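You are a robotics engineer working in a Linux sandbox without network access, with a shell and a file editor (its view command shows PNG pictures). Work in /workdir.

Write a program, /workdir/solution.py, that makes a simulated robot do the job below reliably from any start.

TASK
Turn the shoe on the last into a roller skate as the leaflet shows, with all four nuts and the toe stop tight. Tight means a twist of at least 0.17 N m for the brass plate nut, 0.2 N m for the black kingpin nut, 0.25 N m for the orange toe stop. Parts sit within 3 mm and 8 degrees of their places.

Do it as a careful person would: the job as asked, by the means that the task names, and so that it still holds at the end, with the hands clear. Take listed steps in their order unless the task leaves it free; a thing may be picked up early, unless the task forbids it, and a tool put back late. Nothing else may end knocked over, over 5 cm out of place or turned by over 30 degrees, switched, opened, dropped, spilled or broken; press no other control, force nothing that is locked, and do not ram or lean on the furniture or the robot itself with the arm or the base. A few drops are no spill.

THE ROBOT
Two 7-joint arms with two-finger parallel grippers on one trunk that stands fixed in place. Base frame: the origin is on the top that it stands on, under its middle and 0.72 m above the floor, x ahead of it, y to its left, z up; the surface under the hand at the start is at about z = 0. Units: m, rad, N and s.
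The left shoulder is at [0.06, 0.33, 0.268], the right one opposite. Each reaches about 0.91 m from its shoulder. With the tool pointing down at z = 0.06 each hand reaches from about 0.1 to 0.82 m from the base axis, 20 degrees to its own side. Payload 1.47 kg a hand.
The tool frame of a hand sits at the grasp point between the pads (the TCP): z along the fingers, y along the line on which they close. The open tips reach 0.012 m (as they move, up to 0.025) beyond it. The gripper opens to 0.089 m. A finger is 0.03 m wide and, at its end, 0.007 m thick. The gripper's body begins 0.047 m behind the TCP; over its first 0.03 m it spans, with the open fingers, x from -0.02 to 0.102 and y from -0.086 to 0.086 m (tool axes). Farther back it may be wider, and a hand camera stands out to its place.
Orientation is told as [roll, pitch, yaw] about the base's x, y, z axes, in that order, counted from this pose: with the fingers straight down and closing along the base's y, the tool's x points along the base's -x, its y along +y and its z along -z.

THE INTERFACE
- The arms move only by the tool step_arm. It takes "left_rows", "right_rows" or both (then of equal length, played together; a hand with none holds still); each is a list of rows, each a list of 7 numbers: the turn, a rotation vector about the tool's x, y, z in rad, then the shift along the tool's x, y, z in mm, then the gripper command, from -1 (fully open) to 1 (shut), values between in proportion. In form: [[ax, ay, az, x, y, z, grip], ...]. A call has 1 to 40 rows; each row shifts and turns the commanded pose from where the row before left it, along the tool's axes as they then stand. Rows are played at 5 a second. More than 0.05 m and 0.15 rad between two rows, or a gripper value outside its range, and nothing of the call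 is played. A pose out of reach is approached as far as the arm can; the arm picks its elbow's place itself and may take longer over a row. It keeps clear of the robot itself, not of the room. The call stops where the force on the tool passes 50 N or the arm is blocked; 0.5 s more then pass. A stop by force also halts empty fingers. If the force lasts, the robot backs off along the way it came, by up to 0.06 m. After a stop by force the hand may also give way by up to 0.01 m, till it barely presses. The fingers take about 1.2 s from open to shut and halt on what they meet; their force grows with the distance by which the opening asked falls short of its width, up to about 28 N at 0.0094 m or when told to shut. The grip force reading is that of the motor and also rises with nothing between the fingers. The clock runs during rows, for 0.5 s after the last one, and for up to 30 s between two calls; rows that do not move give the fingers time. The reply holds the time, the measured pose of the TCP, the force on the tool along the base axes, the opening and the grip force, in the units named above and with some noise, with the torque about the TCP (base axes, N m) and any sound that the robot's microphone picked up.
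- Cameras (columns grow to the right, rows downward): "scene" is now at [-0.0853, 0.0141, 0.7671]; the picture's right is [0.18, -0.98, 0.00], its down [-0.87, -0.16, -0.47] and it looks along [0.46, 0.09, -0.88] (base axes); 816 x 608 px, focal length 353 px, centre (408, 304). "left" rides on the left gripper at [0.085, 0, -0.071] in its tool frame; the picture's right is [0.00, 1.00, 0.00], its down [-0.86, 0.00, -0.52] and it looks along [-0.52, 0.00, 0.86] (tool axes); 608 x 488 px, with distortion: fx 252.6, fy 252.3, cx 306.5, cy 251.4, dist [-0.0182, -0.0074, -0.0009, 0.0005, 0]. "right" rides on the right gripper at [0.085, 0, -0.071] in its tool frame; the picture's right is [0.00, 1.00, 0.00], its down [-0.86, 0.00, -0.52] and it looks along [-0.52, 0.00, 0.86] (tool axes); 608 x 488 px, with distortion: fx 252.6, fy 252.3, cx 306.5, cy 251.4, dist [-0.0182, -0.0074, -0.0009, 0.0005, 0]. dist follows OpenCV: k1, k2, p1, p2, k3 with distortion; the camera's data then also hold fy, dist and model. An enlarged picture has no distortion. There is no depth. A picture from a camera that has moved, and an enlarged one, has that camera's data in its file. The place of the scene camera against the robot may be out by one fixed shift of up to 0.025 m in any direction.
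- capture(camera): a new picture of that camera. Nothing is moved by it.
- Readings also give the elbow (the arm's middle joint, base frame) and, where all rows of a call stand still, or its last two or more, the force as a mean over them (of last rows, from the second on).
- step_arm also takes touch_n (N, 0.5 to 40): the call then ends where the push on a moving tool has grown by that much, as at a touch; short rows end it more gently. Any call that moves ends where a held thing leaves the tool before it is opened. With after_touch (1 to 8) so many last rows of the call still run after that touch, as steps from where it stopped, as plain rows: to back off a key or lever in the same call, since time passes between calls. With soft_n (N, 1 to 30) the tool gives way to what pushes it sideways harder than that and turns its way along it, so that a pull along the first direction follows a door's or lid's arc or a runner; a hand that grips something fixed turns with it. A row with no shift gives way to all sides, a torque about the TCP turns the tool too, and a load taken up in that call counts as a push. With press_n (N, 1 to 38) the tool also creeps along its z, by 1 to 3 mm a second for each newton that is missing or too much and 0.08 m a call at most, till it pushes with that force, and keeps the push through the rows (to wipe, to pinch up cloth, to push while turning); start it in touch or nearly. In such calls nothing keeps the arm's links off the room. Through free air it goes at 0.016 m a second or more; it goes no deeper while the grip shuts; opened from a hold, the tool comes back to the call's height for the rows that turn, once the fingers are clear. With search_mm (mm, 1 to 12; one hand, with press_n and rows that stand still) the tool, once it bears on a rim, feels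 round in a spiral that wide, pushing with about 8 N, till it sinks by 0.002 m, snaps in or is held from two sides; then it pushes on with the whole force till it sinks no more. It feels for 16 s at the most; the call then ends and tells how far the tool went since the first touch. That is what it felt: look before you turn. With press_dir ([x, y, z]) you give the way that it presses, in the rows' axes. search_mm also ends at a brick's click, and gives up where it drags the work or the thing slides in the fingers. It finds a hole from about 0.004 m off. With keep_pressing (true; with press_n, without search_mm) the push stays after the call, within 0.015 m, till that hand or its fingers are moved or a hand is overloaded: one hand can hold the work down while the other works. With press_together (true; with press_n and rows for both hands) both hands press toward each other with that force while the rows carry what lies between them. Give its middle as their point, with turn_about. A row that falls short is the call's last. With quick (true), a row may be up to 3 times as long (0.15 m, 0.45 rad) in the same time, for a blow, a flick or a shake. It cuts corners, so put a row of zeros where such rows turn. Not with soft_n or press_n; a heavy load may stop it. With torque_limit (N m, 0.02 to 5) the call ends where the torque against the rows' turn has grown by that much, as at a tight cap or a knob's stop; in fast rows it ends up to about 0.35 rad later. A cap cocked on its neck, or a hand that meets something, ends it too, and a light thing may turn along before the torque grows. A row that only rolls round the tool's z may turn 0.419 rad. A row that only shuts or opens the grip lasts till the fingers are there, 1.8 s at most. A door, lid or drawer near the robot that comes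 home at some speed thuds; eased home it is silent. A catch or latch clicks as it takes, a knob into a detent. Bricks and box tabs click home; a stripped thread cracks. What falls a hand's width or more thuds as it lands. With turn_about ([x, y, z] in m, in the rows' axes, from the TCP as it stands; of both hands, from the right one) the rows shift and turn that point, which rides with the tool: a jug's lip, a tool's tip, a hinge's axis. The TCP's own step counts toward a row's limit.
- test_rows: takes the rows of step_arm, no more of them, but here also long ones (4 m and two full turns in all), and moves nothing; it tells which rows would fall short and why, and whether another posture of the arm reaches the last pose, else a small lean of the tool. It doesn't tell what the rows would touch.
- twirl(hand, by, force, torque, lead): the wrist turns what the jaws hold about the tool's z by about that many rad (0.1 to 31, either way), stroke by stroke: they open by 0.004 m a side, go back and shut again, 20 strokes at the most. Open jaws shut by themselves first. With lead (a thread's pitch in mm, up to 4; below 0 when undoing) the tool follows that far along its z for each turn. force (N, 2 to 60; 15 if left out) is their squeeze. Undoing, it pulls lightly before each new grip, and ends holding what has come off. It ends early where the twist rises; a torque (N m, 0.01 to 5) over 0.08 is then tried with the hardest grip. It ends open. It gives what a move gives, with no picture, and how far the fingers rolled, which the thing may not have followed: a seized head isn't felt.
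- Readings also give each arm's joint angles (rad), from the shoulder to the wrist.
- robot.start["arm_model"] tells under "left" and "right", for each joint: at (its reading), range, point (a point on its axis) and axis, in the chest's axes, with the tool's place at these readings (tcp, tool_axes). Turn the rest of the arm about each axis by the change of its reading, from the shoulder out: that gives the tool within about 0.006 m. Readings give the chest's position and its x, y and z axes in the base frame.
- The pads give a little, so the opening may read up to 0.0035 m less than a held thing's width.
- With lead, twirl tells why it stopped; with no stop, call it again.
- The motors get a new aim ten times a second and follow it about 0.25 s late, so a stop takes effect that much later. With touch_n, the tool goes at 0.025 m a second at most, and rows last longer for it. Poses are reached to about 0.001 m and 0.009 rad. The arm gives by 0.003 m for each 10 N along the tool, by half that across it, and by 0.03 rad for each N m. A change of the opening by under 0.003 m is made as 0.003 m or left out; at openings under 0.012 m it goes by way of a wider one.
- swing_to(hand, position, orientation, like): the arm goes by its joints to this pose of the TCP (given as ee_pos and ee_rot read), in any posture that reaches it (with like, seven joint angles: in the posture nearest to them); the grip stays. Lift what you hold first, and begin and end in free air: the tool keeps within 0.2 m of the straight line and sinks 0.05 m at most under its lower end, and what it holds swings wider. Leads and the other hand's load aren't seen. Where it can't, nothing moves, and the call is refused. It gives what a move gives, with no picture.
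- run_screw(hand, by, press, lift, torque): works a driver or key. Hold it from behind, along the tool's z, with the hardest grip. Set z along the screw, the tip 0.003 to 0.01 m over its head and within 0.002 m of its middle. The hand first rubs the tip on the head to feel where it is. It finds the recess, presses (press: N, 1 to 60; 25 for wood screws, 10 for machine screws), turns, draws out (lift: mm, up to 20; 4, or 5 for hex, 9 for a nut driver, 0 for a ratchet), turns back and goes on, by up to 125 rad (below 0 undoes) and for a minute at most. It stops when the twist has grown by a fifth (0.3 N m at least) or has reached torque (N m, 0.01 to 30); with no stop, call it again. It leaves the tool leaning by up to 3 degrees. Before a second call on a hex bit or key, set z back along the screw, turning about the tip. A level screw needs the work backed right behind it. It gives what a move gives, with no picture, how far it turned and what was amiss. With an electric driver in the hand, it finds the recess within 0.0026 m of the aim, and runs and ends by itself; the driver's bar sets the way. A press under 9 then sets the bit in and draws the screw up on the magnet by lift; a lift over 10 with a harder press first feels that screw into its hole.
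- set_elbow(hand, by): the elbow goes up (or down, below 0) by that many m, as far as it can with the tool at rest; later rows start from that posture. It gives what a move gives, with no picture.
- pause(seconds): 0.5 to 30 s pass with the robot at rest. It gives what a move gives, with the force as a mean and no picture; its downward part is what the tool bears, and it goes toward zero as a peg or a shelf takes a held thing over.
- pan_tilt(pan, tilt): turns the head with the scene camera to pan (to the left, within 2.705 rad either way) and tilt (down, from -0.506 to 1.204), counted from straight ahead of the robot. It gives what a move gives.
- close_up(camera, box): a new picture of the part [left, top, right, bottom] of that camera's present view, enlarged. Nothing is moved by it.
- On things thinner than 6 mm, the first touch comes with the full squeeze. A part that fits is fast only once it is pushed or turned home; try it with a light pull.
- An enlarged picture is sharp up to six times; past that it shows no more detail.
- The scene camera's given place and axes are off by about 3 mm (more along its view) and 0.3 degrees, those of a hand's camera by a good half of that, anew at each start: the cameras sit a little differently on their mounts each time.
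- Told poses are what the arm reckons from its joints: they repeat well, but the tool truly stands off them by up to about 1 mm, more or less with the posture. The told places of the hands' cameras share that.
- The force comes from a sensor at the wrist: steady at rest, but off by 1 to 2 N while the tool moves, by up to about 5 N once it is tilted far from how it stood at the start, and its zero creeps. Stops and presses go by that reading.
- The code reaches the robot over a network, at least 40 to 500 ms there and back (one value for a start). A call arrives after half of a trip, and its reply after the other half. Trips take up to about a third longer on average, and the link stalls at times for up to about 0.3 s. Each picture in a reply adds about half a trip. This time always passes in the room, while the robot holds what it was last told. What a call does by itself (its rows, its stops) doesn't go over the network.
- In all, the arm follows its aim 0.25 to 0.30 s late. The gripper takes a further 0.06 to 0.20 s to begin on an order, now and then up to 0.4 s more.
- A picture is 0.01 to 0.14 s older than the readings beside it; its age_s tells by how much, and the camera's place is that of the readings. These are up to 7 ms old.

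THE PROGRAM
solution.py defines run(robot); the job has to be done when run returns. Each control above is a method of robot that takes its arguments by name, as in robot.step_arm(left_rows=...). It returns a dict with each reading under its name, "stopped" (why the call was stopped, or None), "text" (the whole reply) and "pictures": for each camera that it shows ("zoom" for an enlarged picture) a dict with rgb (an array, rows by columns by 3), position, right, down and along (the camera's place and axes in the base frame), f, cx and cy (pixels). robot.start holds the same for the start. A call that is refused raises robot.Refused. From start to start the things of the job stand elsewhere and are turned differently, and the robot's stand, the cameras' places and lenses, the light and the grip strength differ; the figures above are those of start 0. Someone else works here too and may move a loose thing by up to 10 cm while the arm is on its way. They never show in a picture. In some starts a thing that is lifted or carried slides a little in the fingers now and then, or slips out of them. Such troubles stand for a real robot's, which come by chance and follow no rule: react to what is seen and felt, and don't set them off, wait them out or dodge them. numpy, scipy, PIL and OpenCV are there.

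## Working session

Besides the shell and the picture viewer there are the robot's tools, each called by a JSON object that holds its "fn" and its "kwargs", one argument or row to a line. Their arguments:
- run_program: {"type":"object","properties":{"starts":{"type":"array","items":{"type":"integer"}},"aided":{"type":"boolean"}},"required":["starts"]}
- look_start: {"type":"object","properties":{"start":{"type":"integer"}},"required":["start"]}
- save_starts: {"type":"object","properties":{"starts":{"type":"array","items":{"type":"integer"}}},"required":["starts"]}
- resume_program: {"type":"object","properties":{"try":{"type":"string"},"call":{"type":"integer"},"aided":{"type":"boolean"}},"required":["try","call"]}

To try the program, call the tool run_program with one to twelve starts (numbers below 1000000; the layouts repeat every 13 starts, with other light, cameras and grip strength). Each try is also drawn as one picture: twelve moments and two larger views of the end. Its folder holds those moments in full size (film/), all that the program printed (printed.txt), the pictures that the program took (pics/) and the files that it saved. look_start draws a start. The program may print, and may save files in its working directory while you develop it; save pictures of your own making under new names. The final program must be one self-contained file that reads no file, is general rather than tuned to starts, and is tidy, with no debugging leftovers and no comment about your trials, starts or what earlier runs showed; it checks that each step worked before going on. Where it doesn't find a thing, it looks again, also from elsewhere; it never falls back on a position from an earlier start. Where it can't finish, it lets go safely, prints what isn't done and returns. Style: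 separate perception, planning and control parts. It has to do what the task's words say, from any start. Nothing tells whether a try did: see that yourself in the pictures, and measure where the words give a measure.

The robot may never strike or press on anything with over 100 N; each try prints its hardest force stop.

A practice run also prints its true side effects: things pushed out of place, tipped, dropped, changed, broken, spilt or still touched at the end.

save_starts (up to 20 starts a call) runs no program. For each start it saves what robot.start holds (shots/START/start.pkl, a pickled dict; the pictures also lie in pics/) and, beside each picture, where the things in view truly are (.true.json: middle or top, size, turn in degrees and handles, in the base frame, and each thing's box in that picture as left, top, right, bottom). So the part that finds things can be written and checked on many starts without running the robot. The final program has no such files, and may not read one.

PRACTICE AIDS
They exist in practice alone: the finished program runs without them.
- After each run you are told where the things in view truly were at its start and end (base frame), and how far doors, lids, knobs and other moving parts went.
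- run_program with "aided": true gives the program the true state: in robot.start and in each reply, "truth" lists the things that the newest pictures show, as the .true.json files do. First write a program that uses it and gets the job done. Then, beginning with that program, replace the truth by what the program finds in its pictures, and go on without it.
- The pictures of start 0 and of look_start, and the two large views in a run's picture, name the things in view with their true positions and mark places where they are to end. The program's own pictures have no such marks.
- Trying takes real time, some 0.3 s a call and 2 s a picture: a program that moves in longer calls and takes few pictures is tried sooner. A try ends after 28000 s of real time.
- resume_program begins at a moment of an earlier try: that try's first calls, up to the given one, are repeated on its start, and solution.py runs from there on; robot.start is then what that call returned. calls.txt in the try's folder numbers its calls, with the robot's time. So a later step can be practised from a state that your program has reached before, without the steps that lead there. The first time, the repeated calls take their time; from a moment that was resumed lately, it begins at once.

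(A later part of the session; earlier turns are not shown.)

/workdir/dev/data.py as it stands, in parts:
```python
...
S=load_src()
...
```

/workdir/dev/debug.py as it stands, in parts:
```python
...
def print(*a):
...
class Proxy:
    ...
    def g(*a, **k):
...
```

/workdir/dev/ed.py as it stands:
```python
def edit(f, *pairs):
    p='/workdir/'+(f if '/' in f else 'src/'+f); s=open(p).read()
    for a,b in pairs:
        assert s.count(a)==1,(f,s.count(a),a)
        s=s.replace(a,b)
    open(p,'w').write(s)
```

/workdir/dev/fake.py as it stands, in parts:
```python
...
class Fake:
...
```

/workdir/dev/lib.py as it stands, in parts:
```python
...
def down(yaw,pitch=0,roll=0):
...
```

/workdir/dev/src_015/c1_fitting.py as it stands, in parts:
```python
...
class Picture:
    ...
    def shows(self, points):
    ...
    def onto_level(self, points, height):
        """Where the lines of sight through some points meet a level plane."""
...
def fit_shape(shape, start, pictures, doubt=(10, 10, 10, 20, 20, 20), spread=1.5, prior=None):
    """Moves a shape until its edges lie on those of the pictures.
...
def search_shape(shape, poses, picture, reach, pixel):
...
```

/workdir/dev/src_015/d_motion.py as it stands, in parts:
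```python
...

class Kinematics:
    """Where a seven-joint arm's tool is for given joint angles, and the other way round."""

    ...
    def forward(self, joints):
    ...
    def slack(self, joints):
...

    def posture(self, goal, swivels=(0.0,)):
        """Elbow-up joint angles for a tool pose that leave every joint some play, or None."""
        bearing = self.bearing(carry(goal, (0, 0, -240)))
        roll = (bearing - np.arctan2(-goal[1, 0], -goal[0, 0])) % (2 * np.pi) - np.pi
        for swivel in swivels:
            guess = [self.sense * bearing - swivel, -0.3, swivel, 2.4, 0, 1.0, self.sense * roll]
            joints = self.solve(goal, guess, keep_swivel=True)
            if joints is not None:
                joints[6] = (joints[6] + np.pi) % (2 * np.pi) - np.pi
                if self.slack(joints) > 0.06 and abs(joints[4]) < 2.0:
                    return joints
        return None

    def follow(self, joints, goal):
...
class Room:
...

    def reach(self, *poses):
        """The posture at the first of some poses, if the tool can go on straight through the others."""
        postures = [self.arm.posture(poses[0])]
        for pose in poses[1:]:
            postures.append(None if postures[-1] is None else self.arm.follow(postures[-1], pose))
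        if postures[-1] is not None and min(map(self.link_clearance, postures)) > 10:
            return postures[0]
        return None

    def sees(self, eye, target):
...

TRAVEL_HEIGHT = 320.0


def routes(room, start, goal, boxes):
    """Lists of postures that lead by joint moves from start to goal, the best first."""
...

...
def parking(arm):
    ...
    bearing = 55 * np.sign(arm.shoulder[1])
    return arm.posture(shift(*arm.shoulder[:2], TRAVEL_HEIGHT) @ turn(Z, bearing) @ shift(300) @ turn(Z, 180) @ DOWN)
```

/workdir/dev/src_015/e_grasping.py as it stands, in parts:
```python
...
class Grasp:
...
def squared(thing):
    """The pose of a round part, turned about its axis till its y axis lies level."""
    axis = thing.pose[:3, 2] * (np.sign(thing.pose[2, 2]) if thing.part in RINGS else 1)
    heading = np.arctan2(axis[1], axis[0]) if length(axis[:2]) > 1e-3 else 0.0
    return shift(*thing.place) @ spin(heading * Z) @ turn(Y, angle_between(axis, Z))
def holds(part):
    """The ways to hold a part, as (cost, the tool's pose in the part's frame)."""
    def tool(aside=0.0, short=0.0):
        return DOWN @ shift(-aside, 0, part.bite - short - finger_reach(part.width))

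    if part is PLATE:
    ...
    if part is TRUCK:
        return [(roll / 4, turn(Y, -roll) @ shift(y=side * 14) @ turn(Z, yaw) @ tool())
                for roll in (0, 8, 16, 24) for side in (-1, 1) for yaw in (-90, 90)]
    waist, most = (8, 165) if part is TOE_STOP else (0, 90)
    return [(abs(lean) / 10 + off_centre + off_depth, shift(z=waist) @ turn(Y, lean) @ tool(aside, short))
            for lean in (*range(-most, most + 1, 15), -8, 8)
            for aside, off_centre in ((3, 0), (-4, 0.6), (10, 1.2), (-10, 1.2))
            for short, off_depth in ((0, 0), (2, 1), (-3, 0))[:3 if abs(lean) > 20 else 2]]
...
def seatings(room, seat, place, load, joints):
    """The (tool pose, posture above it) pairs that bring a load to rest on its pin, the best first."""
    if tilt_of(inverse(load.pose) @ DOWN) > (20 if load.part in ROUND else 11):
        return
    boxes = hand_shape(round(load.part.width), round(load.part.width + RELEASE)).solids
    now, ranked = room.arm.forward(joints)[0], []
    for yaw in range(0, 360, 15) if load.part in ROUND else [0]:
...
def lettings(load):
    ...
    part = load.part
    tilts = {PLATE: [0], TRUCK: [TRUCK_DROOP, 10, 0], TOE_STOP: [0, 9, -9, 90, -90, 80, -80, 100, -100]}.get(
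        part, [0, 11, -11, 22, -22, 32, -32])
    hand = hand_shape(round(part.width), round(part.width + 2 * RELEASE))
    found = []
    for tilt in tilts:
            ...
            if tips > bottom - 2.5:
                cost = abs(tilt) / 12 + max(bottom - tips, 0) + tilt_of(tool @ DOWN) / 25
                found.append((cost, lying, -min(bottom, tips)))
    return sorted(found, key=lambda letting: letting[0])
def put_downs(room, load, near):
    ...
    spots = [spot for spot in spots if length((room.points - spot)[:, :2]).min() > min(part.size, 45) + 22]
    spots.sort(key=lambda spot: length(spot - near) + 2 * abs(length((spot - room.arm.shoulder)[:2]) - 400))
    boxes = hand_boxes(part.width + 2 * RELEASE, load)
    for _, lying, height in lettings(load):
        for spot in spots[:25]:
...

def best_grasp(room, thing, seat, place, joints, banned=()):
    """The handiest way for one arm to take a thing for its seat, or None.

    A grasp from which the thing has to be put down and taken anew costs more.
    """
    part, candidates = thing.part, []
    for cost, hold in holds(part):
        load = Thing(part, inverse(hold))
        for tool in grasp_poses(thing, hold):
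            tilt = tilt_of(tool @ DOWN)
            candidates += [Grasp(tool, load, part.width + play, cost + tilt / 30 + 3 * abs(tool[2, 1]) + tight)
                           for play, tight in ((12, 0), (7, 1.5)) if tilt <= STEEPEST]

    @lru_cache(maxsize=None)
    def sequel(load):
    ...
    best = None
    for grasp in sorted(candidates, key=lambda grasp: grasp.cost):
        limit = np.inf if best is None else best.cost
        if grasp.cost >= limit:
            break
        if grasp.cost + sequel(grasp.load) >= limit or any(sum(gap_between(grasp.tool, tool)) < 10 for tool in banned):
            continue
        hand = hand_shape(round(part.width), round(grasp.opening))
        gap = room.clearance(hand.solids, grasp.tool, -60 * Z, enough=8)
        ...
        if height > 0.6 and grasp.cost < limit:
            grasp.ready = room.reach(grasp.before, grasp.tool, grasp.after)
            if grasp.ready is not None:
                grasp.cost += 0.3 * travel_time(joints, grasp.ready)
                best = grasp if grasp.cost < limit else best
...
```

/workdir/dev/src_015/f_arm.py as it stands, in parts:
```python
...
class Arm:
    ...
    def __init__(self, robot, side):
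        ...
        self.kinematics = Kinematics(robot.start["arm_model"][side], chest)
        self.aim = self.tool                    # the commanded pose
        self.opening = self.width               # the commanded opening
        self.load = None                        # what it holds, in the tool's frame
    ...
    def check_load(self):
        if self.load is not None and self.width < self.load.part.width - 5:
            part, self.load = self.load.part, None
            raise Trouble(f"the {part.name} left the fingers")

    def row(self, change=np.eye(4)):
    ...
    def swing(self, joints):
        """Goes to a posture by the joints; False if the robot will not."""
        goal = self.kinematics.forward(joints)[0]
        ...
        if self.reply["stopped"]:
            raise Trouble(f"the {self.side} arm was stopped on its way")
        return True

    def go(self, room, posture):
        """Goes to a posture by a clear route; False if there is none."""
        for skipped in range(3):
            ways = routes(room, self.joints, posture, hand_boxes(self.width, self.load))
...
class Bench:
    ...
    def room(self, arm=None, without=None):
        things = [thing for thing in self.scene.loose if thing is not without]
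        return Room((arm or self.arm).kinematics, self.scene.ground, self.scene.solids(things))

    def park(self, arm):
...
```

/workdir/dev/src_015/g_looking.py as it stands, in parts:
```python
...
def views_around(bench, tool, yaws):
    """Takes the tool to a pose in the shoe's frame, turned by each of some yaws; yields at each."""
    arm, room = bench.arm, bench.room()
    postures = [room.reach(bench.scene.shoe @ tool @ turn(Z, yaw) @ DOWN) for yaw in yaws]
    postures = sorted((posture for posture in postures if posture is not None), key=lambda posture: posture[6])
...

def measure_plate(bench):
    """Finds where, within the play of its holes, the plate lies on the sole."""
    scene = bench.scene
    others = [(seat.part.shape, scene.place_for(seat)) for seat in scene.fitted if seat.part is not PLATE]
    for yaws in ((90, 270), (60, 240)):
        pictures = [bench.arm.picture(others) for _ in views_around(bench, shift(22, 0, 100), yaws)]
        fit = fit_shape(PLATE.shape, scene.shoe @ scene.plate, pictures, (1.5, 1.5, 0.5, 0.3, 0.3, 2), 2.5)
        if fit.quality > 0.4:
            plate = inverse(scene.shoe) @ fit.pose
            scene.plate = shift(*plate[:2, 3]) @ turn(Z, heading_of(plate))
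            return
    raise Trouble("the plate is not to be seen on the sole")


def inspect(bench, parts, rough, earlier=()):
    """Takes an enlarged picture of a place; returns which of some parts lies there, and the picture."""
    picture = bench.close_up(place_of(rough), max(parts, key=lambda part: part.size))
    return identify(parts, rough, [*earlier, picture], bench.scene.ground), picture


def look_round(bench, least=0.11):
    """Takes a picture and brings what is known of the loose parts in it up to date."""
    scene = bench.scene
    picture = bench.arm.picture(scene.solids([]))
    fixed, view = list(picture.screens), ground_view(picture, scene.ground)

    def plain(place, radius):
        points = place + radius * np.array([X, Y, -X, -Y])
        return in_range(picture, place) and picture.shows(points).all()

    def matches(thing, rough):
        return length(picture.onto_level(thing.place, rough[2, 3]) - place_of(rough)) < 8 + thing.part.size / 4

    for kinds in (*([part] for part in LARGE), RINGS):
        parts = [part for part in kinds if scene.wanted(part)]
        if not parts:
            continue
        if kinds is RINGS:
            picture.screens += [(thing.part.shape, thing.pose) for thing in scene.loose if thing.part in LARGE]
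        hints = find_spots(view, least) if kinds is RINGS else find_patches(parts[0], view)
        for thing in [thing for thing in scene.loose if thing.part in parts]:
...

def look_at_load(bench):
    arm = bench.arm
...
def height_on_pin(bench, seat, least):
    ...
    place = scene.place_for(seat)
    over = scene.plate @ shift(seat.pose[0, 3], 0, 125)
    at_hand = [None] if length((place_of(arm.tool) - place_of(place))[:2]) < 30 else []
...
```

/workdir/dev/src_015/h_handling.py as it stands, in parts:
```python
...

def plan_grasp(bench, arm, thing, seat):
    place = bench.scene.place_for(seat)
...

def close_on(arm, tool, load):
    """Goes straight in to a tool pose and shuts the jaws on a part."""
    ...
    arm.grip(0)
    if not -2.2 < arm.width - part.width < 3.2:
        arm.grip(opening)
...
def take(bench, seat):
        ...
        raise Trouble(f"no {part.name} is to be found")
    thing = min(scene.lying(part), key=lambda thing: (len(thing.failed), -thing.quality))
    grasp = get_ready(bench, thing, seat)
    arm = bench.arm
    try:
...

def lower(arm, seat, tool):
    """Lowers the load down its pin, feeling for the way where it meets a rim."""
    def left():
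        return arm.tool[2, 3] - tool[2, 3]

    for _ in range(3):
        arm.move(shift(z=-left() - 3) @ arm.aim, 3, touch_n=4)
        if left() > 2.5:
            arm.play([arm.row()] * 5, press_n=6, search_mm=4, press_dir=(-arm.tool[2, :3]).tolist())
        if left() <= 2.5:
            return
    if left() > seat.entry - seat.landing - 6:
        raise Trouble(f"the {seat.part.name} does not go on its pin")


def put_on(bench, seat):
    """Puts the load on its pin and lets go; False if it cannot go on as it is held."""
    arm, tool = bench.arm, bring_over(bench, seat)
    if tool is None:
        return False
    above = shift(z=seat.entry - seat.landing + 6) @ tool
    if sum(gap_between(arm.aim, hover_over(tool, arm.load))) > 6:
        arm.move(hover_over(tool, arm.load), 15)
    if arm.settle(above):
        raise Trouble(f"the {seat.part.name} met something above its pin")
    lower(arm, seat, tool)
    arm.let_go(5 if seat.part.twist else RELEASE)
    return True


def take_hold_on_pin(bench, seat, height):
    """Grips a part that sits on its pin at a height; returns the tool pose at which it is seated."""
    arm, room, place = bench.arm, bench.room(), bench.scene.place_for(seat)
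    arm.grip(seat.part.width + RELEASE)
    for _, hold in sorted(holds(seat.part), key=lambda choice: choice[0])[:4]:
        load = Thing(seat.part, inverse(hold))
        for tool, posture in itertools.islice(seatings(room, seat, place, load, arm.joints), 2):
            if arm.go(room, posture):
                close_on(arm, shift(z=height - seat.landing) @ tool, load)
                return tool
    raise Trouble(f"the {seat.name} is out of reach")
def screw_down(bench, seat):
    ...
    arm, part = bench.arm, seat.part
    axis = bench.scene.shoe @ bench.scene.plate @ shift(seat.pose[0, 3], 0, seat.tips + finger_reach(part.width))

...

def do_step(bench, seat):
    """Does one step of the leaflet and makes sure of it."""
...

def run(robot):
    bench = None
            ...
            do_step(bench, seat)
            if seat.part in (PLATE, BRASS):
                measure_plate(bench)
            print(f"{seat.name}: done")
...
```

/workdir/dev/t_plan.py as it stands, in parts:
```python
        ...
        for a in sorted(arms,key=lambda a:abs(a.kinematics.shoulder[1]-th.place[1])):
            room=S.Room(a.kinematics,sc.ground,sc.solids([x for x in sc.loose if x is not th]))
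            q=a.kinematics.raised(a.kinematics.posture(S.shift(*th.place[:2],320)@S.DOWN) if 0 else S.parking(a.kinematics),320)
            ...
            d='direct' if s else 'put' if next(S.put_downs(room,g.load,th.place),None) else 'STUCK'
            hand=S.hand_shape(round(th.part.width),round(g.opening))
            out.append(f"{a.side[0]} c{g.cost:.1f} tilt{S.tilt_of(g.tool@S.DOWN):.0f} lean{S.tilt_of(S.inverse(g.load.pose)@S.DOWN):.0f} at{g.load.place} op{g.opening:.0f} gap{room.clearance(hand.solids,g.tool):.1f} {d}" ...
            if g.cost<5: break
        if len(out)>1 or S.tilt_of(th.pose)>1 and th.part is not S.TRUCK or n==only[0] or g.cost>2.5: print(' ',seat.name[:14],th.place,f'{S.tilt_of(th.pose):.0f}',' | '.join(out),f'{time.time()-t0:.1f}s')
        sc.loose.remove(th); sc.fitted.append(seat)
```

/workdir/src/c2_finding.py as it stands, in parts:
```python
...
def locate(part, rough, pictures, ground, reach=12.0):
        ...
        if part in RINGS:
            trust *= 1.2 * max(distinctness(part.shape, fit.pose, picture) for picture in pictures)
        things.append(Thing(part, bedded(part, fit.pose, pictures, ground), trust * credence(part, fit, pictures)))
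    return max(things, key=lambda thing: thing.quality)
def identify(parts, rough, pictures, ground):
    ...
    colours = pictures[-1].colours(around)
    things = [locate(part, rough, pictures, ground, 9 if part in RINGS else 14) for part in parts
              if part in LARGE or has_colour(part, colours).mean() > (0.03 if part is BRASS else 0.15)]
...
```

View /workdir/dev/m1.png

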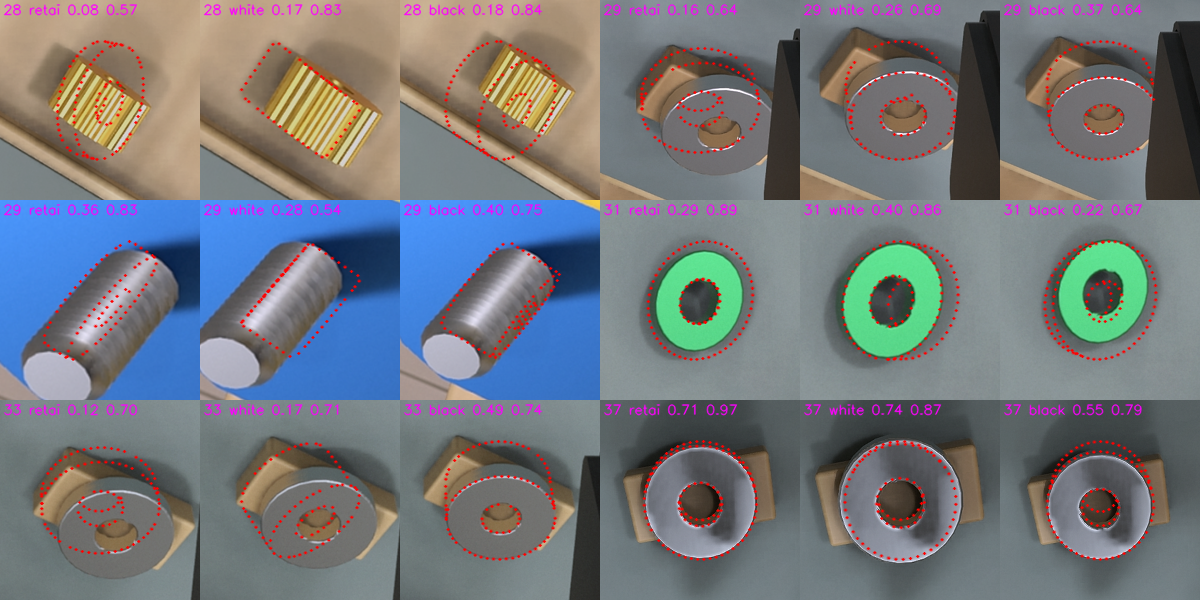

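```bash
cd /workdir/dev; python3 - <<'E'
from ed import edit
edit('c2_finding.py',
("9 if part in RINGS else 14) for part","13 if part in RINGS else 15) for part"),
('''            trust *= 1.2 * max(distinctness(part.shape, fit.pose, picture) for picture in pictures)
''','''            trust *= max(distinctness(part.shape, fit.pose, picture) for picture in pictures)
            trust *= np.interp(abs(ground.gap(part.shape, fit.pose)), (3, 7), (1.2, 0.9))
'''))
edit('d_motion.py',
('''    def posture(self, goal, swivels=(0.0,)):
        """Elbow-up joint angles for a tool pose that leave every joint some play, or None."""
        bearing = self.bearing(carry(goal, (0, 0, -240)))
        roll = (bearing - np.arctan2(-goal[1, 0], -goal[0, 0])) % (2 * np.pi) - np.pi
        for swivel in swivels:
            guess = [self.sense * bearing - swivel, -0.3, swivel, 2.4, 0, 1.0, self.sense * roll]
            joints = self.solve(goal, guess, keep_swivel=True)
            if joints is not None:
                joints[6] = (joints[6] + np.pi) % (2 * np.pi) - np.pi
                if self.slack(joints) > 0.06 and abs(joints[4]) < 2.0:
                    return joints
        return None
''','''    def posture(self, goal, swivel=0.0):
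        """Elbow-up joint angles for a tool pose that leave every joint some play, or None."""
        bearing = self.bearing(carry(goal, WRIST))
        roll = (bearing - np.arctan2(-goal[1, 0], -goal[0, 0])) % (2 * np.pi) - np.pi
        guess = np.array([self.sense * bearing, -0.3, 0, 2.4, 0, 1.0, self.sense * roll])
        joints = self.solve(goal, guess + swivel * np.array([-0.65, 0, 1, 0, 0.9, 0, -0.6]), keep_swivel=True)
        if joints is None:
            return None
        joints[6] = (joints[6] + np.pi) % (2 * np.pi) - np.pi
        return joints if self.slack(joints) > 0.05 and abs(joints[4]) < 2.0 else None
'''),
('''class Kinematics:''','''WRIST = (0, 0, -247)        # in the tool's frame
SWIVEL = 0.95               # rad; an elbow that leans so far lets the wrist come nearer the shoulder
TRAVEL_HEIGHT = 320.0


class Kinematics:'''),
('''TRAVEL_HEIGHT = 320.0


def routes''','''def routes'''),
('''    def reach(self, *poses):
        """The posture at the first of some poses, if the tool can go on straight through the others."""
        postures = [self.arm.posture(poses[0])]
        for pose in poses[1:]:
            postures.append(None if postures[-1] is None else self.arm.follow(postures[-1], pose))
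        if postures[-1] is not None and min(map(self.link_clearance, postures)) > 10:
            return postures[0]
        return None
''','''    def reach(self, *poses, swivel=0.0):
        """The posture at the first of some poses, if the tool can go on straight through the others."""
        postures = [self.arm.posture(poses[0], swivel)]
        for pose in poses[1:]:
            postures.append(None if postures[-1] is None else self.arm.follow(postures[-1], pose))
        if postures[-1] is not None and min(map(self.link_clearance, postures)) > 10:
            return postures[0]
        return None
'''),
('''@ shift(300) @ turn(Z, 180) @ DOWN)
''','''@ shift(300) @ turn(Z, 180) @ DOWN)


def parked_shape(arm):
    """The room that a parked arm takes."""
    foot, hand = shift(*arm.shoulder[:2]), arm.forward(parking(arm))[0]
    return Shape(tube(170, 0, 205, foot), tube(285, 205, 600, foot), tube(230, -300, 30, hand), step=7)
'''))
edit('e_grasping.py',
('''    axis = thing.pose[:3, 2] * (np.sign(thing.pose[2, 2]) if thing.part in RINGS else 1)
''','''    axis = thing.pose[:3, 2]
'''),
('''    def tool(aside=0.0, short=0.0):
        return DOWN @ shift(-aside, 0, part.bite - short - finger_reach(part.width))
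''','''    def tool(aside=0.0, short=0.0, width=part.width):
        return DOWN @ shift(-aside, 0, part.bite - short - finger_reach(width))
'''),
('''        return [(roll / 4, turn(Y, -roll) @ shift(y=side * 14) @ turn(Z, yaw) @ tool())
                for roll in (0, 8, 16, 24) for side in (-1, 1) for yaw in (-90, 90)]
    waist, most = (8, 165) if part is TOE_STOP else (0, 90)
    return [(abs(lean) / 10 + off_centre + off_depth, shift(z=waist) @ turn(Y, lean) @ tool(aside, short))
            for lean in (*range(-most, most + 1, 15), -8, 8)
''','''        by_hanger = [(roll / 4, turn(Y, -roll) @ shift(y=side * 14) @ turn(Z, yaw) @ tool())
                     for roll in (0, 8) for side in (-1, 1) for yaw in (-90, 90)]
        by_wheel = [(2.0, turn(Y, -roll) @ shift(y=side * WHEEL_Y) @ turn(Z, yaw) @ tool(0, 13, WHEEL_WIDTH))
                    for roll in range(-15, 76, 10) for side in (-1, 1) for yaw in (0, 180)]
        return by_hanger + by_wheel
    waist = 8 if part is TOE_STOP else 0
    return [(abs(lean) / 10 + off_centre + off_depth, shift(z=waist) @ turn(Y, lean) @ tool(aside, short))
            for lean in (*range(-165, 166, 15), -8, 8, -20, 20, -37, 37)
'''),
('''    if tilt_of(inverse(load.pose) @ DOWN) > (20 if load.part in ROUND else 11):
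        return
    boxes = hand_shape(round(load.part.width), round(load.part.width + RELEASE)).solids
''','''    if tilt_of(inverse(load.pose) @ DOWN) > (24 if load.part in ROUND else 12) or load.width != load.part.width:
        return
    boxes = hand_shape(round(load.width), round(load.width + RELEASE)).solids
'''),
('''    tilts = {PLATE: [0], TRUCK: [TRUCK_DROOP, 10, 0], TOE_STOP: [0, 9, -9, 90, -90, 80, -80, 100, -100]}.get(
        part, [0, 11, -11, 22, -22, 32, -32])
    hand = hand_shape(round(part.width), round(part.width + 2 * RELEASE))
''','''    if part in ROUND:
        upright = (0, 9) if part is TOE_STOP else (0, 11, 22, 32)
        tilts = {side * tilt for tilt in (*upright, 80, 90, 100, 170, 180) for side in (-1, 1)}
    else:
        tilts = [TRUCK_DROOP, 10, 0] if part is TRUCK else [0]
    hand = hand_shape(round(load.width), round(load.width + 2 * RELEASE))
'''),
('''                cost = abs(tilt) / 12 + max(bottom - tips, 0) + tilt_of(tool @ DOWN) / 25
''','''                wrong = abs(tilt - TRUCK_DROOP * (part is TRUCK))
                cost = wrong / 10 + max(bottom - tips, 0) + tilt_of(tool @ DOWN) / 25
'''),
('''    spots.sort(key=lambda spot: length(spot - near) + 2 * abs(length((spot - room.arm.shoulder)[:2]) - 400))
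    boxes = hand_boxes(part.width + 2 * RELEASE, load)
''','''    tall = room.points[room.points[:, 2] > 100]
    spots.sort(key=lambda spot: length(spot - near) + 2 * abs(length((spot - room.arm.shoulder)[:2]) - 400)
               - 3 * min(length((tall - spot)[:, :2]).min(), 140))
    boxes = hand_boxes(load.width + 2 * RELEASE, load)
'''),
('''def best_grasp(room, thing, seat, place, joints, banned=()):
    """The handiest way for one arm to take a thing for its seat, or None.

    A grasp from which the thing has to be put down and taken anew costs more.
    """
    part, candidates = thing.part, []
    for cost, hold in holds(part):
        load = Thing(part, inverse(hold))
        for tool in grasp_poses(thing, hold):
            tilt = tilt_of(tool @ DOWN)
            candidates += [Grasp(tool, load, part.width + play, cost + tilt / 30 + 3 * abs(tool[2, 1]) + tight)
                           for play, tight in ((12, 0), (7, 1.5)) if tilt <= STEEPEST]

''','''def grasps(thing, wanted=None):
    """All ways to take a thing, the plainest first; those turned otherwise than wanted cost more."""
    found = []
    for cost, hold in holds(thing.part):
        load = Thing(thing.part, inverse(hold))
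        for tool in grasp_poses(thing, hold):
            tilt = angle_between(tool[:3, 2], -Z)
            if tilt <= STEEPEST and all(sum(gap_between(tool, failed)) > 10 for failed in thing.failed):
                awkward = tilt / 30 + 3 * abs(tool[2, 1])
                astray = 0 if wanted is None or gap_between(tool, wanted)[1] < 18 else 2.5
                found += [Grasp(tool, load, load.width + play, cost + awkward + astray + tight)
                          for play, tight in ((12, 0), (7, 1.5))]
    return sorted(found, key=lambda grasp: grasp.cost)


def approach(room, grasp):
    """The posture from which the hand goes straight in to a grasp and lifts the thing, or None."""
    poses = grasp.before, grasp.tool, grasp.after
    cramped = min(length(carry(pose, WRIST) - room.arm.shoulder) for pose in poses) < 235
    postures = (room.reach(*poses, swivel=swivel) for swivel in ((0, SWIVEL, -SWIVEL) if cramped else (0,)))
    return next((posture for posture in postures if posture is not None), None)


def best_grasp(room, thing, seat, place, joints, wanted=None):
    """The handiest way for one arm to take a thing for its seat, or None.

    A grasp from which the thing has to be put down and taken anew costs more.
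    """
'''),
('''    for grasp in sorted(candidates, key=lambda grasp: grasp.cost):
''','''    for grasp in grasps(thing, wanted):
'''),
(''' >= limit or any(sum(gap_between(grasp.tool, tool)) < 10 for tool in banned):''',''' >= limit:'''),
("hand = hand_shape(round(part.width), round(grasp.opening))","hand = hand_shape(round(grasp.load.width), round(grasp.opening))"),
("grasp.ready = room.reach(grasp.before, grasp.tool, grasp.after)","grasp.ready = approach(room, grasp)"),
("grasp.cost += 0.3 * travel_time(joints, grasp.ready)","grasp.cost += 0.3 * travel_time(joints, grasp.ready) + 2 * abs(grasp.ready[2])"),
)
edit('f_arm.py',
("self.width < self.load.part.width - 5","self.width < self.load.width - 5"),
('''        part, self.load = self.load.part, None
        self.grip(part.width + play)
''','''        load, self.load = self.load, None
        self.grip(load.width + play)
'''),
('''        """Goes to a posture by the joints; False if the robot will not."""''',
 '''        """Goes to a posture by the joints; False if the robot will not, or takes another one."""'''),
('''            raise Trouble(f"the {self.side} arm was stopped on its way")
        return True
''','''            raise Trouble(f"the {self.side} arm was stopped on its way")
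        if np.abs(self.joints - joints).max() > 0.7:
            self.move(shift(z=max(TRAVEL_HEIGHT + 100 - self.aim[2, 3], 0)) @ self.aim, 25)
            return False
        return True
'''),
('''        self.aim = self.tool                    # the commanded pose
''','''        self.parked = parked_shape(self.kinematics)
        self.aim = self.tool                    # the commanded pose
'''),
('''        things = [thing for thing in self.scene.loose if thing is not without]
        return Room((arm or self.arm).kinematics, self.scene.ground, self.scene.solids(things))
''','''        arm = arm or self.arm
        solids = self.scene.solids([thing for thing in self.scene.loose if thing is not without])
        return Room(arm.kinematics, self.scene.ground, [*solids, (self.other(arm).parked, np.eye(4))])
'''))
edit('t_plan.py'.join(['dev/','']),
("room=S.Room(a.kinematics,sc.ground,sc.solids([x for x in sc.loose if x is not th]))","room=S.Room(a.kinematics,sc.ground,sc.solids([x for x in sc.loose if x is not th])+[(arms[a is arms[0]].parked,np.eye(4))])"),
("hand=S.hand_shape(round(th.part.width),round(g.opening))","hand=S.hand_shape(round(g.load.width),round(g.opening))"),
("op{g.opening:.0f} gap","op{g.opening:.0f} sw{g.ready[2]:.1f} gap"),
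("or n==only[0] or g.cost>2.5","or g.cost>4"))
E
python3 - <<'E'
import os; os.chdir('/workdir/dev')
from data import *
from fake import Fake
print(S.Arm(Fake(S,0),'left').kinematics.shoulder)
E
time (python3 t_plan.py 13 14 15 16 17 18 > /tmp/a0 2>&1 & python3 t_plan.py 19 20 21 22 24 25 > /tmp/a1 2>&1; wait); cat /tmp/a0 /tmp/a1 | cut -c1-220
```

```text
[ 60.  330.1 267.7]
LAYOUT 0 15
  brass nut at t [176.1 221.   17.8] 6 l c4.7 tilt11 lean8 at[ 3.   0.  21.2] op33 sw-0.9 gap7.0 direct sg6.6 8.5s
  white cushion  [360.3 132.9  17. ] 0 l c4.4 tilt15 lean15 at[ 3.   0.  23.7] op34 sw0.0 gap5.8 direct sg2.8 7.5s
  black nut at t [280.2 228.8  17.3] 0 l c4.9 tilt15 lean15 at[ 3.   0.  23.3] op37 sw0.0 gap3.7 direct sg9.1 6.9s
LAYOUT 1 15
  red cushion at [477.2 359.4  11.4] 32 l c1.4 tilt32 lean0 at[ 3.   0.  21.6] op36 sw0.0 gap30.0 direct sg4.4 0.4s
  truck at the t [ 205.8 -199.7   37.9] 24 r c7.7 tilt1 lean25 at[ 0.  47.  34.9] op41 sw0.0 gap18.3 put | l c7.8 tilt1 lean25 at[ 0.  47.  34.9] op41 sw0.0 gap18.3 put 0.6s
  white cushion  [474.7  14.   11.8] 44 l c2.5 tilt36 lean8 at[ 3.   0.  21.7] op34 sw0.0 gap30.0 direct sg1.6 0.8s
  white cushion  [181.9 292.4  17. ] 0 l c4.9 tilt20 lean20 at[10.   0.  21.7] op34 sw0.0 gap12.1 direct sg1.4 8.7s
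  black nut at t [474.6 238.   12.8] 41 l c1.8 tilt41 lean0 at[ 3.   0.  21.3] op37 sw0.0 gap30.0 direct sg6.4 0.4s
LAYOUT 2 15
  brass nut at t [363.1 484.2  10.4] 89 l c14.1 tilt59 lean30 at[-10.    0.   21.2] op33 sw0.0 gap30.0 put | right none 5.2s
LAYOUT 3 15
  truck at the t [ 317.9 -263.2   38. ] 24 r c7.4 tilt1 lean25 at[  0.  -47.   34.9] op41 sw0.0 gap30.0 put | l c7.7 tilt1 lean25 at[ -0.  -47.   34.9] op41 sw0.0 gap17.2 put 0.6s
  black nut at t [175.9 310.9  17.3] 0 l c5.4 tilt15 lean15 at[ 3.   0.  23.3] op37 sw0.9 gap19.4 direct sg9.1 | r c13.8 tilt30 lean30 at[10.   0.  23.3] op37 sw0.0 gap9.7 put 16.2s
LAYOUT 4 15
  brass nut at t [184.  321.5  17. ] 0 l c5.9 tilt15 lean15 at[ 3.   0.  23.2] op33 sw0.9 gap19.9 direct sg6.0 | r c13.1 tilt30 lean30 at[10.   0.  23.2] op33 sw0.0 gap16.4 put 18.4s
LAYOUT 5 15
  brass nut at t [477.1  75.1  11. ] 37 l c2.3 tilt29 lean8 at[ 3.   0.  21.2] op33 sw0.0 gap30.0 direct sg5.8 0.8s
  red cushion at [484.4 393.7  11.9] 89 l c16.1 tilt44 lean45 at[-4.   0.  21.6] op36 sw0.0 gap30.0 put | right none 5.1s
  red cushion at [235.5 478.8  12.2] 39 l c1.6 tilt39 lean0 at[ 3.   0.  21.6] op36 sw0.0 gap25.6 direct sg4.4 0.4s
  white cushion  [175.3 102.4  17. ] 0 l c4.3 tilt15 lean15 at[-4.   0.  23.7] op34 sw0.0 gap9.9 direct sg2.8 7.2s
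LAYOUT 6 15
  black nut at t [196.3 360.7  17.3] 0 l c4.7 tilt20 lean20 at[10.   0.  21.3] op37 sw0.0 gap25.7 direct sg7.2 9.9s
LAYOUT 7 15
  brass nut at t [172.6 194.1  17. ] 0 l c7.9 tilt20 lean20 at[10.   0.  23.2] op33 sw-0.9 gap7.8 direct sg7.4 | right none 22.3s
  truck at the h [ 399.1 -374.5   35.6] 50 r c4.2 tilt50 lean0 at[-14.    0.   22.2] op26 sw0.0 gap30.0 direct sg1.8 0.2s
LAYOUT 8 15
  brass nut at t [175.3 154.5  17. ] 0 l c5.9 tilt8 lean8 at[-10.    0.   21.2] op33 sw0.9 gap6.0 direct sg4.8 | right none 24.0s
  truck at the t [ 325.4 -148.2   38. ] 24 r c7.6 tilt1 lean25 at[ -0.  -47.   34.9] op41 sw0.0 gap30.0 put | l c7.7 tilt1 lean25 at[ 0.  47.  34.9] op41 sw0.0 gap30.0 put 0.6s
  black nut at t [476.8 208.8  12.3] 90 l c16.0 tilt45 lean45 at[-4.   0.  21.3] op37 sw0.0 gap30.0 put | r c21.3 tilt0 lean90 at[-10.    0.   21.3] op37 sw0.0 gap30.0 put 3.4s
  black nut at t [176.6 261.   17.3] 0 l c4.9 tilt20 lean20 at[10.   0.  21.3] op37 sw0.0 gap18.5 direct sg8.6 9.1s
  toe stop [ 240.7 -436.6   16. ] 180 r c31.5 tilt60 lean120 at[-3.1  0.  16.4] op54 sw0.0 gap30.0 put | l c34.2 tilt45 lean135 at[-4.3  0.  14.8] op54 sw0.0 gap24.6 put 5.4s
LAYOUT 9 15
  brass nut at t [477.  140.9  11. ] 37 l c2.7 tilt37 lean0 at[ 3.   0.  23.2] op33 sw0.0 gap23.2 direct sg6.4 1.2s
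  truck at the h [ 320.5 -332.3   38.1] 24 r c7.4 tilt1 lean25 at[  0.  -47.   34.9] op41 sw0.0 gap30.0 put | l c7.8 tilt1 lean25 at[ -0.  -47.   34.9] op41 sw0.0 gap30.0 put 0.6s
  white cushion  [182.1 230.3  17. ] 0 l c4.8 tilt8 lean8 at[-4.   0.  21.7] op34 sw0.9 gap6.9 direct sg1.6 10.1s
LAYOUT 11 15
  brass nut at t [205.6 247.1  17. ] 0 l c4.0 tilt15 lean15 at[ 3.   0.  23.2] op33 sw0.0 gap19.2 direct sg6.0 10.2s
  red cushion at [196.5 308.4  17. ] 0 l c4.8 tilt20 lean20 at[10.   0.  21.6] op36 sw0.0 gap23.4 direct sg3.2 10.7s
  truck at the t [ 217.1 -193.    38. ] 24 r c8.3 tilt11 lean35 at[ 0.  47.  34.9] op41 sw0.0 gap13.6 put | l c8.5 tilt11 lean35 at[ 0.  47.  34.9] op41 sw0.0 gap13.6 put 0.6s
  white cushion  [274.7 438.2  10.8] 90 l c14.2 tilt60 lean30 at[-10.    0.   21.7] op34 sw0.0 gap29.2 put | r c36.6 tilt47 lean135 at[-10.    0.   23.7] op29 sw0.0 gap14.9 put 5.5s
LAYOUT 12 15
  white cushion  [196.9 322.6  17. ] 0 l c4.8 tilt20 lean20 at[10.   0.  21.7] op34 sw0.0 gap24.4 direct sg1.4 9.8s
  black nut at t [198.  236.2  17.3] 0 l c5.2 tilt8 lean8 at[-10.    0.   21.3] op37 sw0.9 gap5.7 direct sg8.6 | right none 22.5s
real	4m11.836s
user	7m19.832s
sys	0m0.127s
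```

```bash
cd /workdir/dev; python3 - <<'E'
from ed import edit
s=open('/workdir/src/g_looking.py').read()
a=s.index('def measure_plate'); b=s.index('def look_at_load')
new='''def measure_plate(bench):
    """Finds the plate on the sole: its holes have play, and the shoe can creep over the board."""
    scene = bench.scene
    for yaws, reach in (((90, 270), 0), ((60, 240), 20), ((120, 300), 60)):
        others = [(seat.part.shape, scene.place_for(seat)) for seat in scene.fitted[1:]]
        pictures = [bench.arm.picture(others) for _ in views_around(bench, shift(22, 0, 110 + reach), yaws)]
        start = scene.skate
        if reach and pictures:
            poses = [start @ turn(Z, yaw) for yaw in np.arange(-reach / 2, reach / 2 + 1, 2)]
            start = search_shape(PLATE.shape, poses, pictures[-1], reach, 1.2)[0].pose
        fit = fit_shape(PLATE.shape, start, pictures, (2.5, 2.5, 0.5, 0.3, 0.3, 2), 2.5)
        if fit.quality > 0.4:
            plate = inverse(scene.shoe) @ fit.pose
            scene.plate = shift(*plate[:2, 3]) @ turn(Z, heading_of(plate))
            return
    raise Trouble("the plate is not to be seen on the sole")


def inspect(bench, parts, rough, earlier=()):
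    """Takes an enlarged picture of a place; returns which of some parts lies there, and the picture."""
    picture = bench.close_up(place_of(rough), max(parts, key=lambda part: part.size))
    return identify(parts, rough, [*earlier, picture], bench.scene.ground), picture


def recheck(bench, thing, earlier=()):
    """Takes an enlarged picture of a loose thing, corrects or forgets it, and returns the picture."""
    scene = bench.scene
    parts = [part for part in RINGS if scene.wanted(part)] if thing.part in RINGS else [thing.part]
    found, picture = inspect(bench, parts, thing.rough, earlier)
    if found is not None and found.part is thing.part:
        thing.correct(found)
    else:
        scene.loose.remove(thing)
        if found is not None:
            scene.add(found)
    return picture


def look_round(bench, least=0.11, thorough=False):
    """Takes a picture and brings what is known of the loose parts in it up to date.

    A thorough look takes in the sole as well, and trusts no earlier sighting.
    """
    scene = bench.scene
    picture = bench.arm.picture(scene.solids([]))
    fixed = list(picture.screens)
    views = [view(picture, scene.ground) for view in ((ground_view, sole_view) if thorough else (ground_view,))]

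    def plain(place, radius):
        points = place + radius * np.array([X, Y, -X, -Y])
        return in_range(picture, place) and picture.shows(points).all()

    def matches(thing, rough):
        return length(picture.onto_level(thing.place, rough[2, 3]) - place_of(rough)) < 8 + thing.part.size / 4

    for kinds in (*([part] for part in LARGE), RINGS):
        parts = [part for part in kinds if scene.wanted(part)]
        if not parts:
            continue
        if kinds is RINGS:
            picture.screens += [(thing.part.shape, thing.pose) for thing in scene.loose if thing.part in LARGE]
        hints = [rough for view in views
                 for rough in (find_spots(view, least) if kinds is RINGS else find_patches(parts[0], view))]
        for thing in list(scene.loose):
            if thing in scene.loose and thing.part in parts and plain(thing.place, 0.6 * thing.part.size):
                if thorough or not any(matches(thing, rough) for rough in hints):
                    recheck(bench, thing)
        for rough in hints:
            place = place_of(rough)
            known = any(matches(thing, rough) for thing in scene.loose if thing.part in parts)
            if not known and plain(place, 4) and all(length(place - other) > 9 for other in bench.dismissed):
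                found, _ = inspect(bench, parts, rough)
                if found is not None:
                    scene.add(found)
                if found not in scene.loose:
                    bench.dismissed.append(place)
    picture.screens = fixed
    return picture


def search(bench, parts):
    """Looks over the board, then over the sole and the table too, till all of some parts are found."""
    scene = bench.scene
    for margin, height, least in ((0, 330, 0.11), (100, 260, 0.07), (60, 200, 0.04)):
        bench.dismissed = []
        xs, ys = (spaced(low - margin, high + margin, 30) for low, high in (BOARD_X, BOARD_Y))
        on_sole = [(x, y, 9) for x in spaced(-120, 150, 20) for y in (-32, 32) if margin]
        unseen = carry(scene.shoe, [(x, y, FLOOR + 9) for x in xs for y in ys] + on_sole)
        unseen = unseen[~SHOE.holds(carry(inverse(scene.shoe), unseen)) & ~scene.trunk.holds(unseen)]
        for _ in range(18):
            if not any(scene.missing(part) for part in parts):
                return
            if len(unseen):
                crowd = (length(unseen[:, None] - unseen) < 0.4 * height).sum(1)
                handy = [1 if bench.arm_for(place) is bench.arm else 0.2 for place in unseen]
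                target = unseen[np.argmax(crowd * handy / (300 + length(unseen - place_of(bench.arm.tool))))]
                bench.use(bench.arm_for(target))
                if bench.view(target, height):
                    picture = look_round(bench, least, thorough=margin > 0)
                    seen = in_range(picture, unseen) & picture.shows(unseen)
                    unseen = unseen[~(seen & (np.abs(unseen[:, 2] - target[2]) < 50))]
                unseen = unseen[length(unseen - target) > 45]


def examine(bench, thing, earlier=()):
    """Makes sure of a loose thing by an enlarged picture, and returns the picture."""
    picture = recheck(bench, thing, earlier) if thing in bench.scene.loose else None
    if thing not in bench.scene.loose:
        raise Trouble(f"the {thing.part.name} is no longer where it was seen")
    return picture


'''
open('/workdir/src/g_looking.py','w').write(s[:a]+new+s[b:])
edit('g_looking.py',
('''    """Takes the tool to a pose in the shoe's frame, turned by each of some yaws; yields at each."""''','''    """Takes the tool to a pose in the skate's frame, turned by each of some yaws; yields at each."""'''),
("room.reach(bench.scene.shoe @ tool","room.reach(bench.scene.skate @ tool"),
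("over = scene.plate @ shift(seat.pose[0, 3], 0, 125)","over = shift(seat.pose[0, 3], 0, 125)"))

s=open('/workdir/src/h_handling.py').read()
a=s.index('def plan_grasp'); b=s.index('def close_on')
new='''def plan_grasp(bench, arm, thing, seat, wanted=None):
    return best_grasp(bench.room(arm, thing), thing, seat, bench.scene.place_for(seat), arm.joints, wanted)


def look_closely(bench, arms, thing):
    """Looks at a loose thing and at what lies around it, with the first of some arms that can;
    returns the enlarged picture."""
    for arm in arms:
        bench.use(arm)
        if bench.view(thing.place, 170 if thing.part in RINGS else 210):
            look_round(bench)
            return examine(bench, thing)
    raise Trouble(f"the {thing.part.name} cannot be looked at")


def get_ready(bench, thing, seat):
    """Brings the handier arm in front of a thing, looking at it on the way; returns the grasp."""
    arm = bench.arm_for(thing.place)
    first = look_closely(bench, (arm, bench.other(arm)), thing)
    arm = bench.arm
    grasp = plan_grasp(bench, arm, thing, seat)
    if grasp is None or grasp.cost > 7:
        rival = plan_grasp(bench, bench.other(arm), thing, seat)
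        if rival is not None and (grasp is None or rival.cost + 2 < grasp.cost):
            arm = bench.other(arm)
            first = look_closely(bench, [arm], thing)
            grasp = plan_grasp(bench, arm, thing, seat)
    seen_twice = False
    for _ in range(8):
        if grasp is None:
            break
        arm.grip(grasp.opening)
        way, angle = gap_between(arm.tool, grasp.before)
        in_front = seen_twice and way < 22 and angle < 18
        if in_front and arm.can_reach(grasp.tool):
            return grasp
        if not in_front and arm.go(bench.room(), grasp.ready):
            examine(bench, thing, [first])
            seen_twice = True
        else:
            thing.failed.append(grasp.tool)
        grasp = plan_grasp(bench, arm, thing, seat, grasp.tool)
    raise Trouble(f"there is no way to take the {thing.part.name}")


'''
s=s[:a]+new+s[b:]
a=s.index('def lower'); b=s.index('def take_hold_on_pin')
new='''def lower(arm, seat, tool):
    """Lowers the load down its pin, feeling for the hole where it meets a rim.

    A nut stops so little below the tip of its pin that it is always tried sideways.  One that
    sinks past its thread is upside down.
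    """
    def left():
        return arm.tool[2, 3] - tool[2, 3]

    part, held = seat.part, False
    for _ in range(3):
        arm.move(shift(z=-left() - 4.5) @ arm.aim, 3, touch_n=4)
        if left() > 2.5 or (part.twist and left() > -3.3):
            felt = arm.play([arm.row()] * 5, press_n=6, search_mm=4, press_dir=(-arm.tool[2, :3]).tolist())
            held = "held from two sides" in (felt or "")
        if left() <= -3.3:
            if part.twist:
                arm.load = Thing(part, arm.load.pose @ turn(X, 180))
            raise Trouble(f"the {part.name} does not come to rest where it should")
        if left() <= 2.5 and (held or not part.twist):
            return
    if part.twist or left() > seat.entry - 6:
        raise Trouble(f"the {part.name} does not go on its pin")


def put_on(bench, seat):
    """Puts the load on its pin and lets go; False if it cannot go on as it is held."""
    arm, tool = bench.arm, bring_over(bench, seat)
    if tool is None:
        return False
    above = shift(z=seat.entry - seat.landing + 6) @ tool
    if sum(gap_between(arm.aim, hover_over(tool, arm.load))) > 6:
        arm.move(hover_over(tool, arm.load), 15)
    if arm.settle(above):
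        raise Trouble(f"the {seat.part.name} met something above its pin")
    lower(arm, seat, tool)
    arm.let_go()
    return True


'''
s=s[:a]+new+s[b:]
a=s.index('def do_step'); b=s.index('def run(')
new='''def attempt(bench, seat, height):
    """Fits a loose part or, if it is on its pin at some height already, finishes it there; False if
    the part has to be laid down and taken anew."""
    free_hand(bench)
    if height is None:
        take(bench, seat)
        if not put_on(bench, seat):
            return False
    else:
        tool = take_hold_on_pin(bench, seat, height)
        if height > seat.landing + 1:
            lower(bench.arm, seat, tool)
        bench.arm.let_go()
    if seat.part.twist:
        screw_down(bench, seat)
    return True


def do_step(bench, seat):
    """Does one step of the leaflet and makes sure of it."""
    scene, part = bench.scene, seat.part
    height, troubles = None, 0
    for _ in range(14):
        try:
            finished = attempt(bench, seat, height)
            free_hand(bench)
            if not finished:
                continue
            height = height_on_pin(bench, seat, 0.3)
            if height is not None and height < 2.5:
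                scene.fitted.append(seat)
                return
            raise Trouble(f"the {part.name} is not seen in its place")
        except Trouble as trouble:
            print(f"{seat.name}: {trouble}")
            troubles += 1
        if troubles > 6:
            break
        try:
            free_hand(bench)
            if scene.fitted:
                measure_plate(bench)
            height = height_on_pin(bench, seat, 0.45) if scene.missing(part) else None
        except Trouble as trouble:
            print(f"{seat.name}: {trouble}")
    raise Trouble(f"the {seat.name} could not be fitted")


'''
s=s[:a]+new+s[b:]
open('/workdir/src/h_handling.py','w').write(s)
edit('h_handling.py',
("if not -2.2 < arm.width - part.width < 3.2:","if not -2.5 < arm.width - load.width < 3.2:"),
('''    thing = min(scene.lying(part), key=lambda thing: (len(thing.failed), -thing.quality))
    grasp = get_ready(bench, thing, seat)
''','''    thing = min(scene.lying(part), key=lambda thing: (thing.setbacks, -thing.quality))
    thing.setbacks += 1                     # it counts only if the thing is left lying
    grasp = get_ready(bench, thing, seat)
'''),
("axis = bench.scene.shoe @ bench.scene.plate @ shift(","axis = bench.scene.skate @ shift("),
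("            if seat.part in (PLATE, BRASS):\n","            if seat.part in (PLATE, BRASS, BLACK):\n"),
)
E
sed -n '/^def take(/,/^def bring_over/p;/^def take_hold_on_pin/,/^def screw_down/p' ../src/h_handling.py
```

```text
def take(bench, seat):
    """Picks up a part for a seat."""
    scene, part = bench.scene, seat.part
    if scene.missing(part):
        search(bench, [part])
    if not scene.lying(part):
        raise Trouble(f"no {part.name} is to be found")
    thing = min(scene.lying(part), key=lambda thing: (thing.setbacks, -thing.quality))
    thing.setbacks += 1                     # it counts only if the thing is left lying
    grasp = get_ready(bench, thing, seat)
    arm = bench.arm
    try:
        close_on(arm, grasp.tool, grasp.load)
    except Trouble:
        thing.failed.append(grasp.tool)
        arm.move(grasp.before, 20)
        raise
    scene.loose.remove(thing)
    if arm.move(shift(z=15) @ arm.aim, 8, touch_n=15) or arm.move(grasp.after, 20):
        raise Trouble(f"the {part.name} does not come away")


def put_down(bench):
    """Lays what the hand holds on a free spot of the board."""
    arm, room = bench.arm, bench.room()
    for tool, posture in itertools.islice(put_downs(room, arm.load, place_of(arm.tool)), 12):
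        if arm.go(room, posture) and arm.can_reach(tool):
            arm.move(shift(z=14) @ tool, 10, touch_n=7) or arm.move(shift(z=-2) @ tool, 3, touch_n=4)
            bench.scene.add(Thing(arm.load.part, arm.tool @ arm.load.pose))
            arm.let_go(2 * RELEASE)
            arm.move(arm.aim @ shift(z=-50), 15)
            return
    raise Trouble(f"there is no place for the {arm.load.part.name}")


def bring_over(bench, seat):
def take_hold_on_pin(bench, seat, height):
    """Grips a part that sits on its pin at a height; returns the tool pose at which it is seated."""
    arm, room, place = bench.arm, bench.room(), bench.scene.place_for(seat)
    arm.grip(seat.part.width + RELEASE)
    for _, hold in sorted(holds(seat.part), key=lambda choice: choice[0])[:4]:
        load = Thing(seat.part, inverse(hold))
        for tool, posture in itertools.islice(seatings(room, seat, place, load, arm.joints), 2):
            if arm.go(room, posture):
                close_on(arm, shift(z=height - seat.landing) @ tool, load)
                return tool
    raise Trouble(f"the {seat.name} is out of reach")


def screw_down(bench, seat):
```

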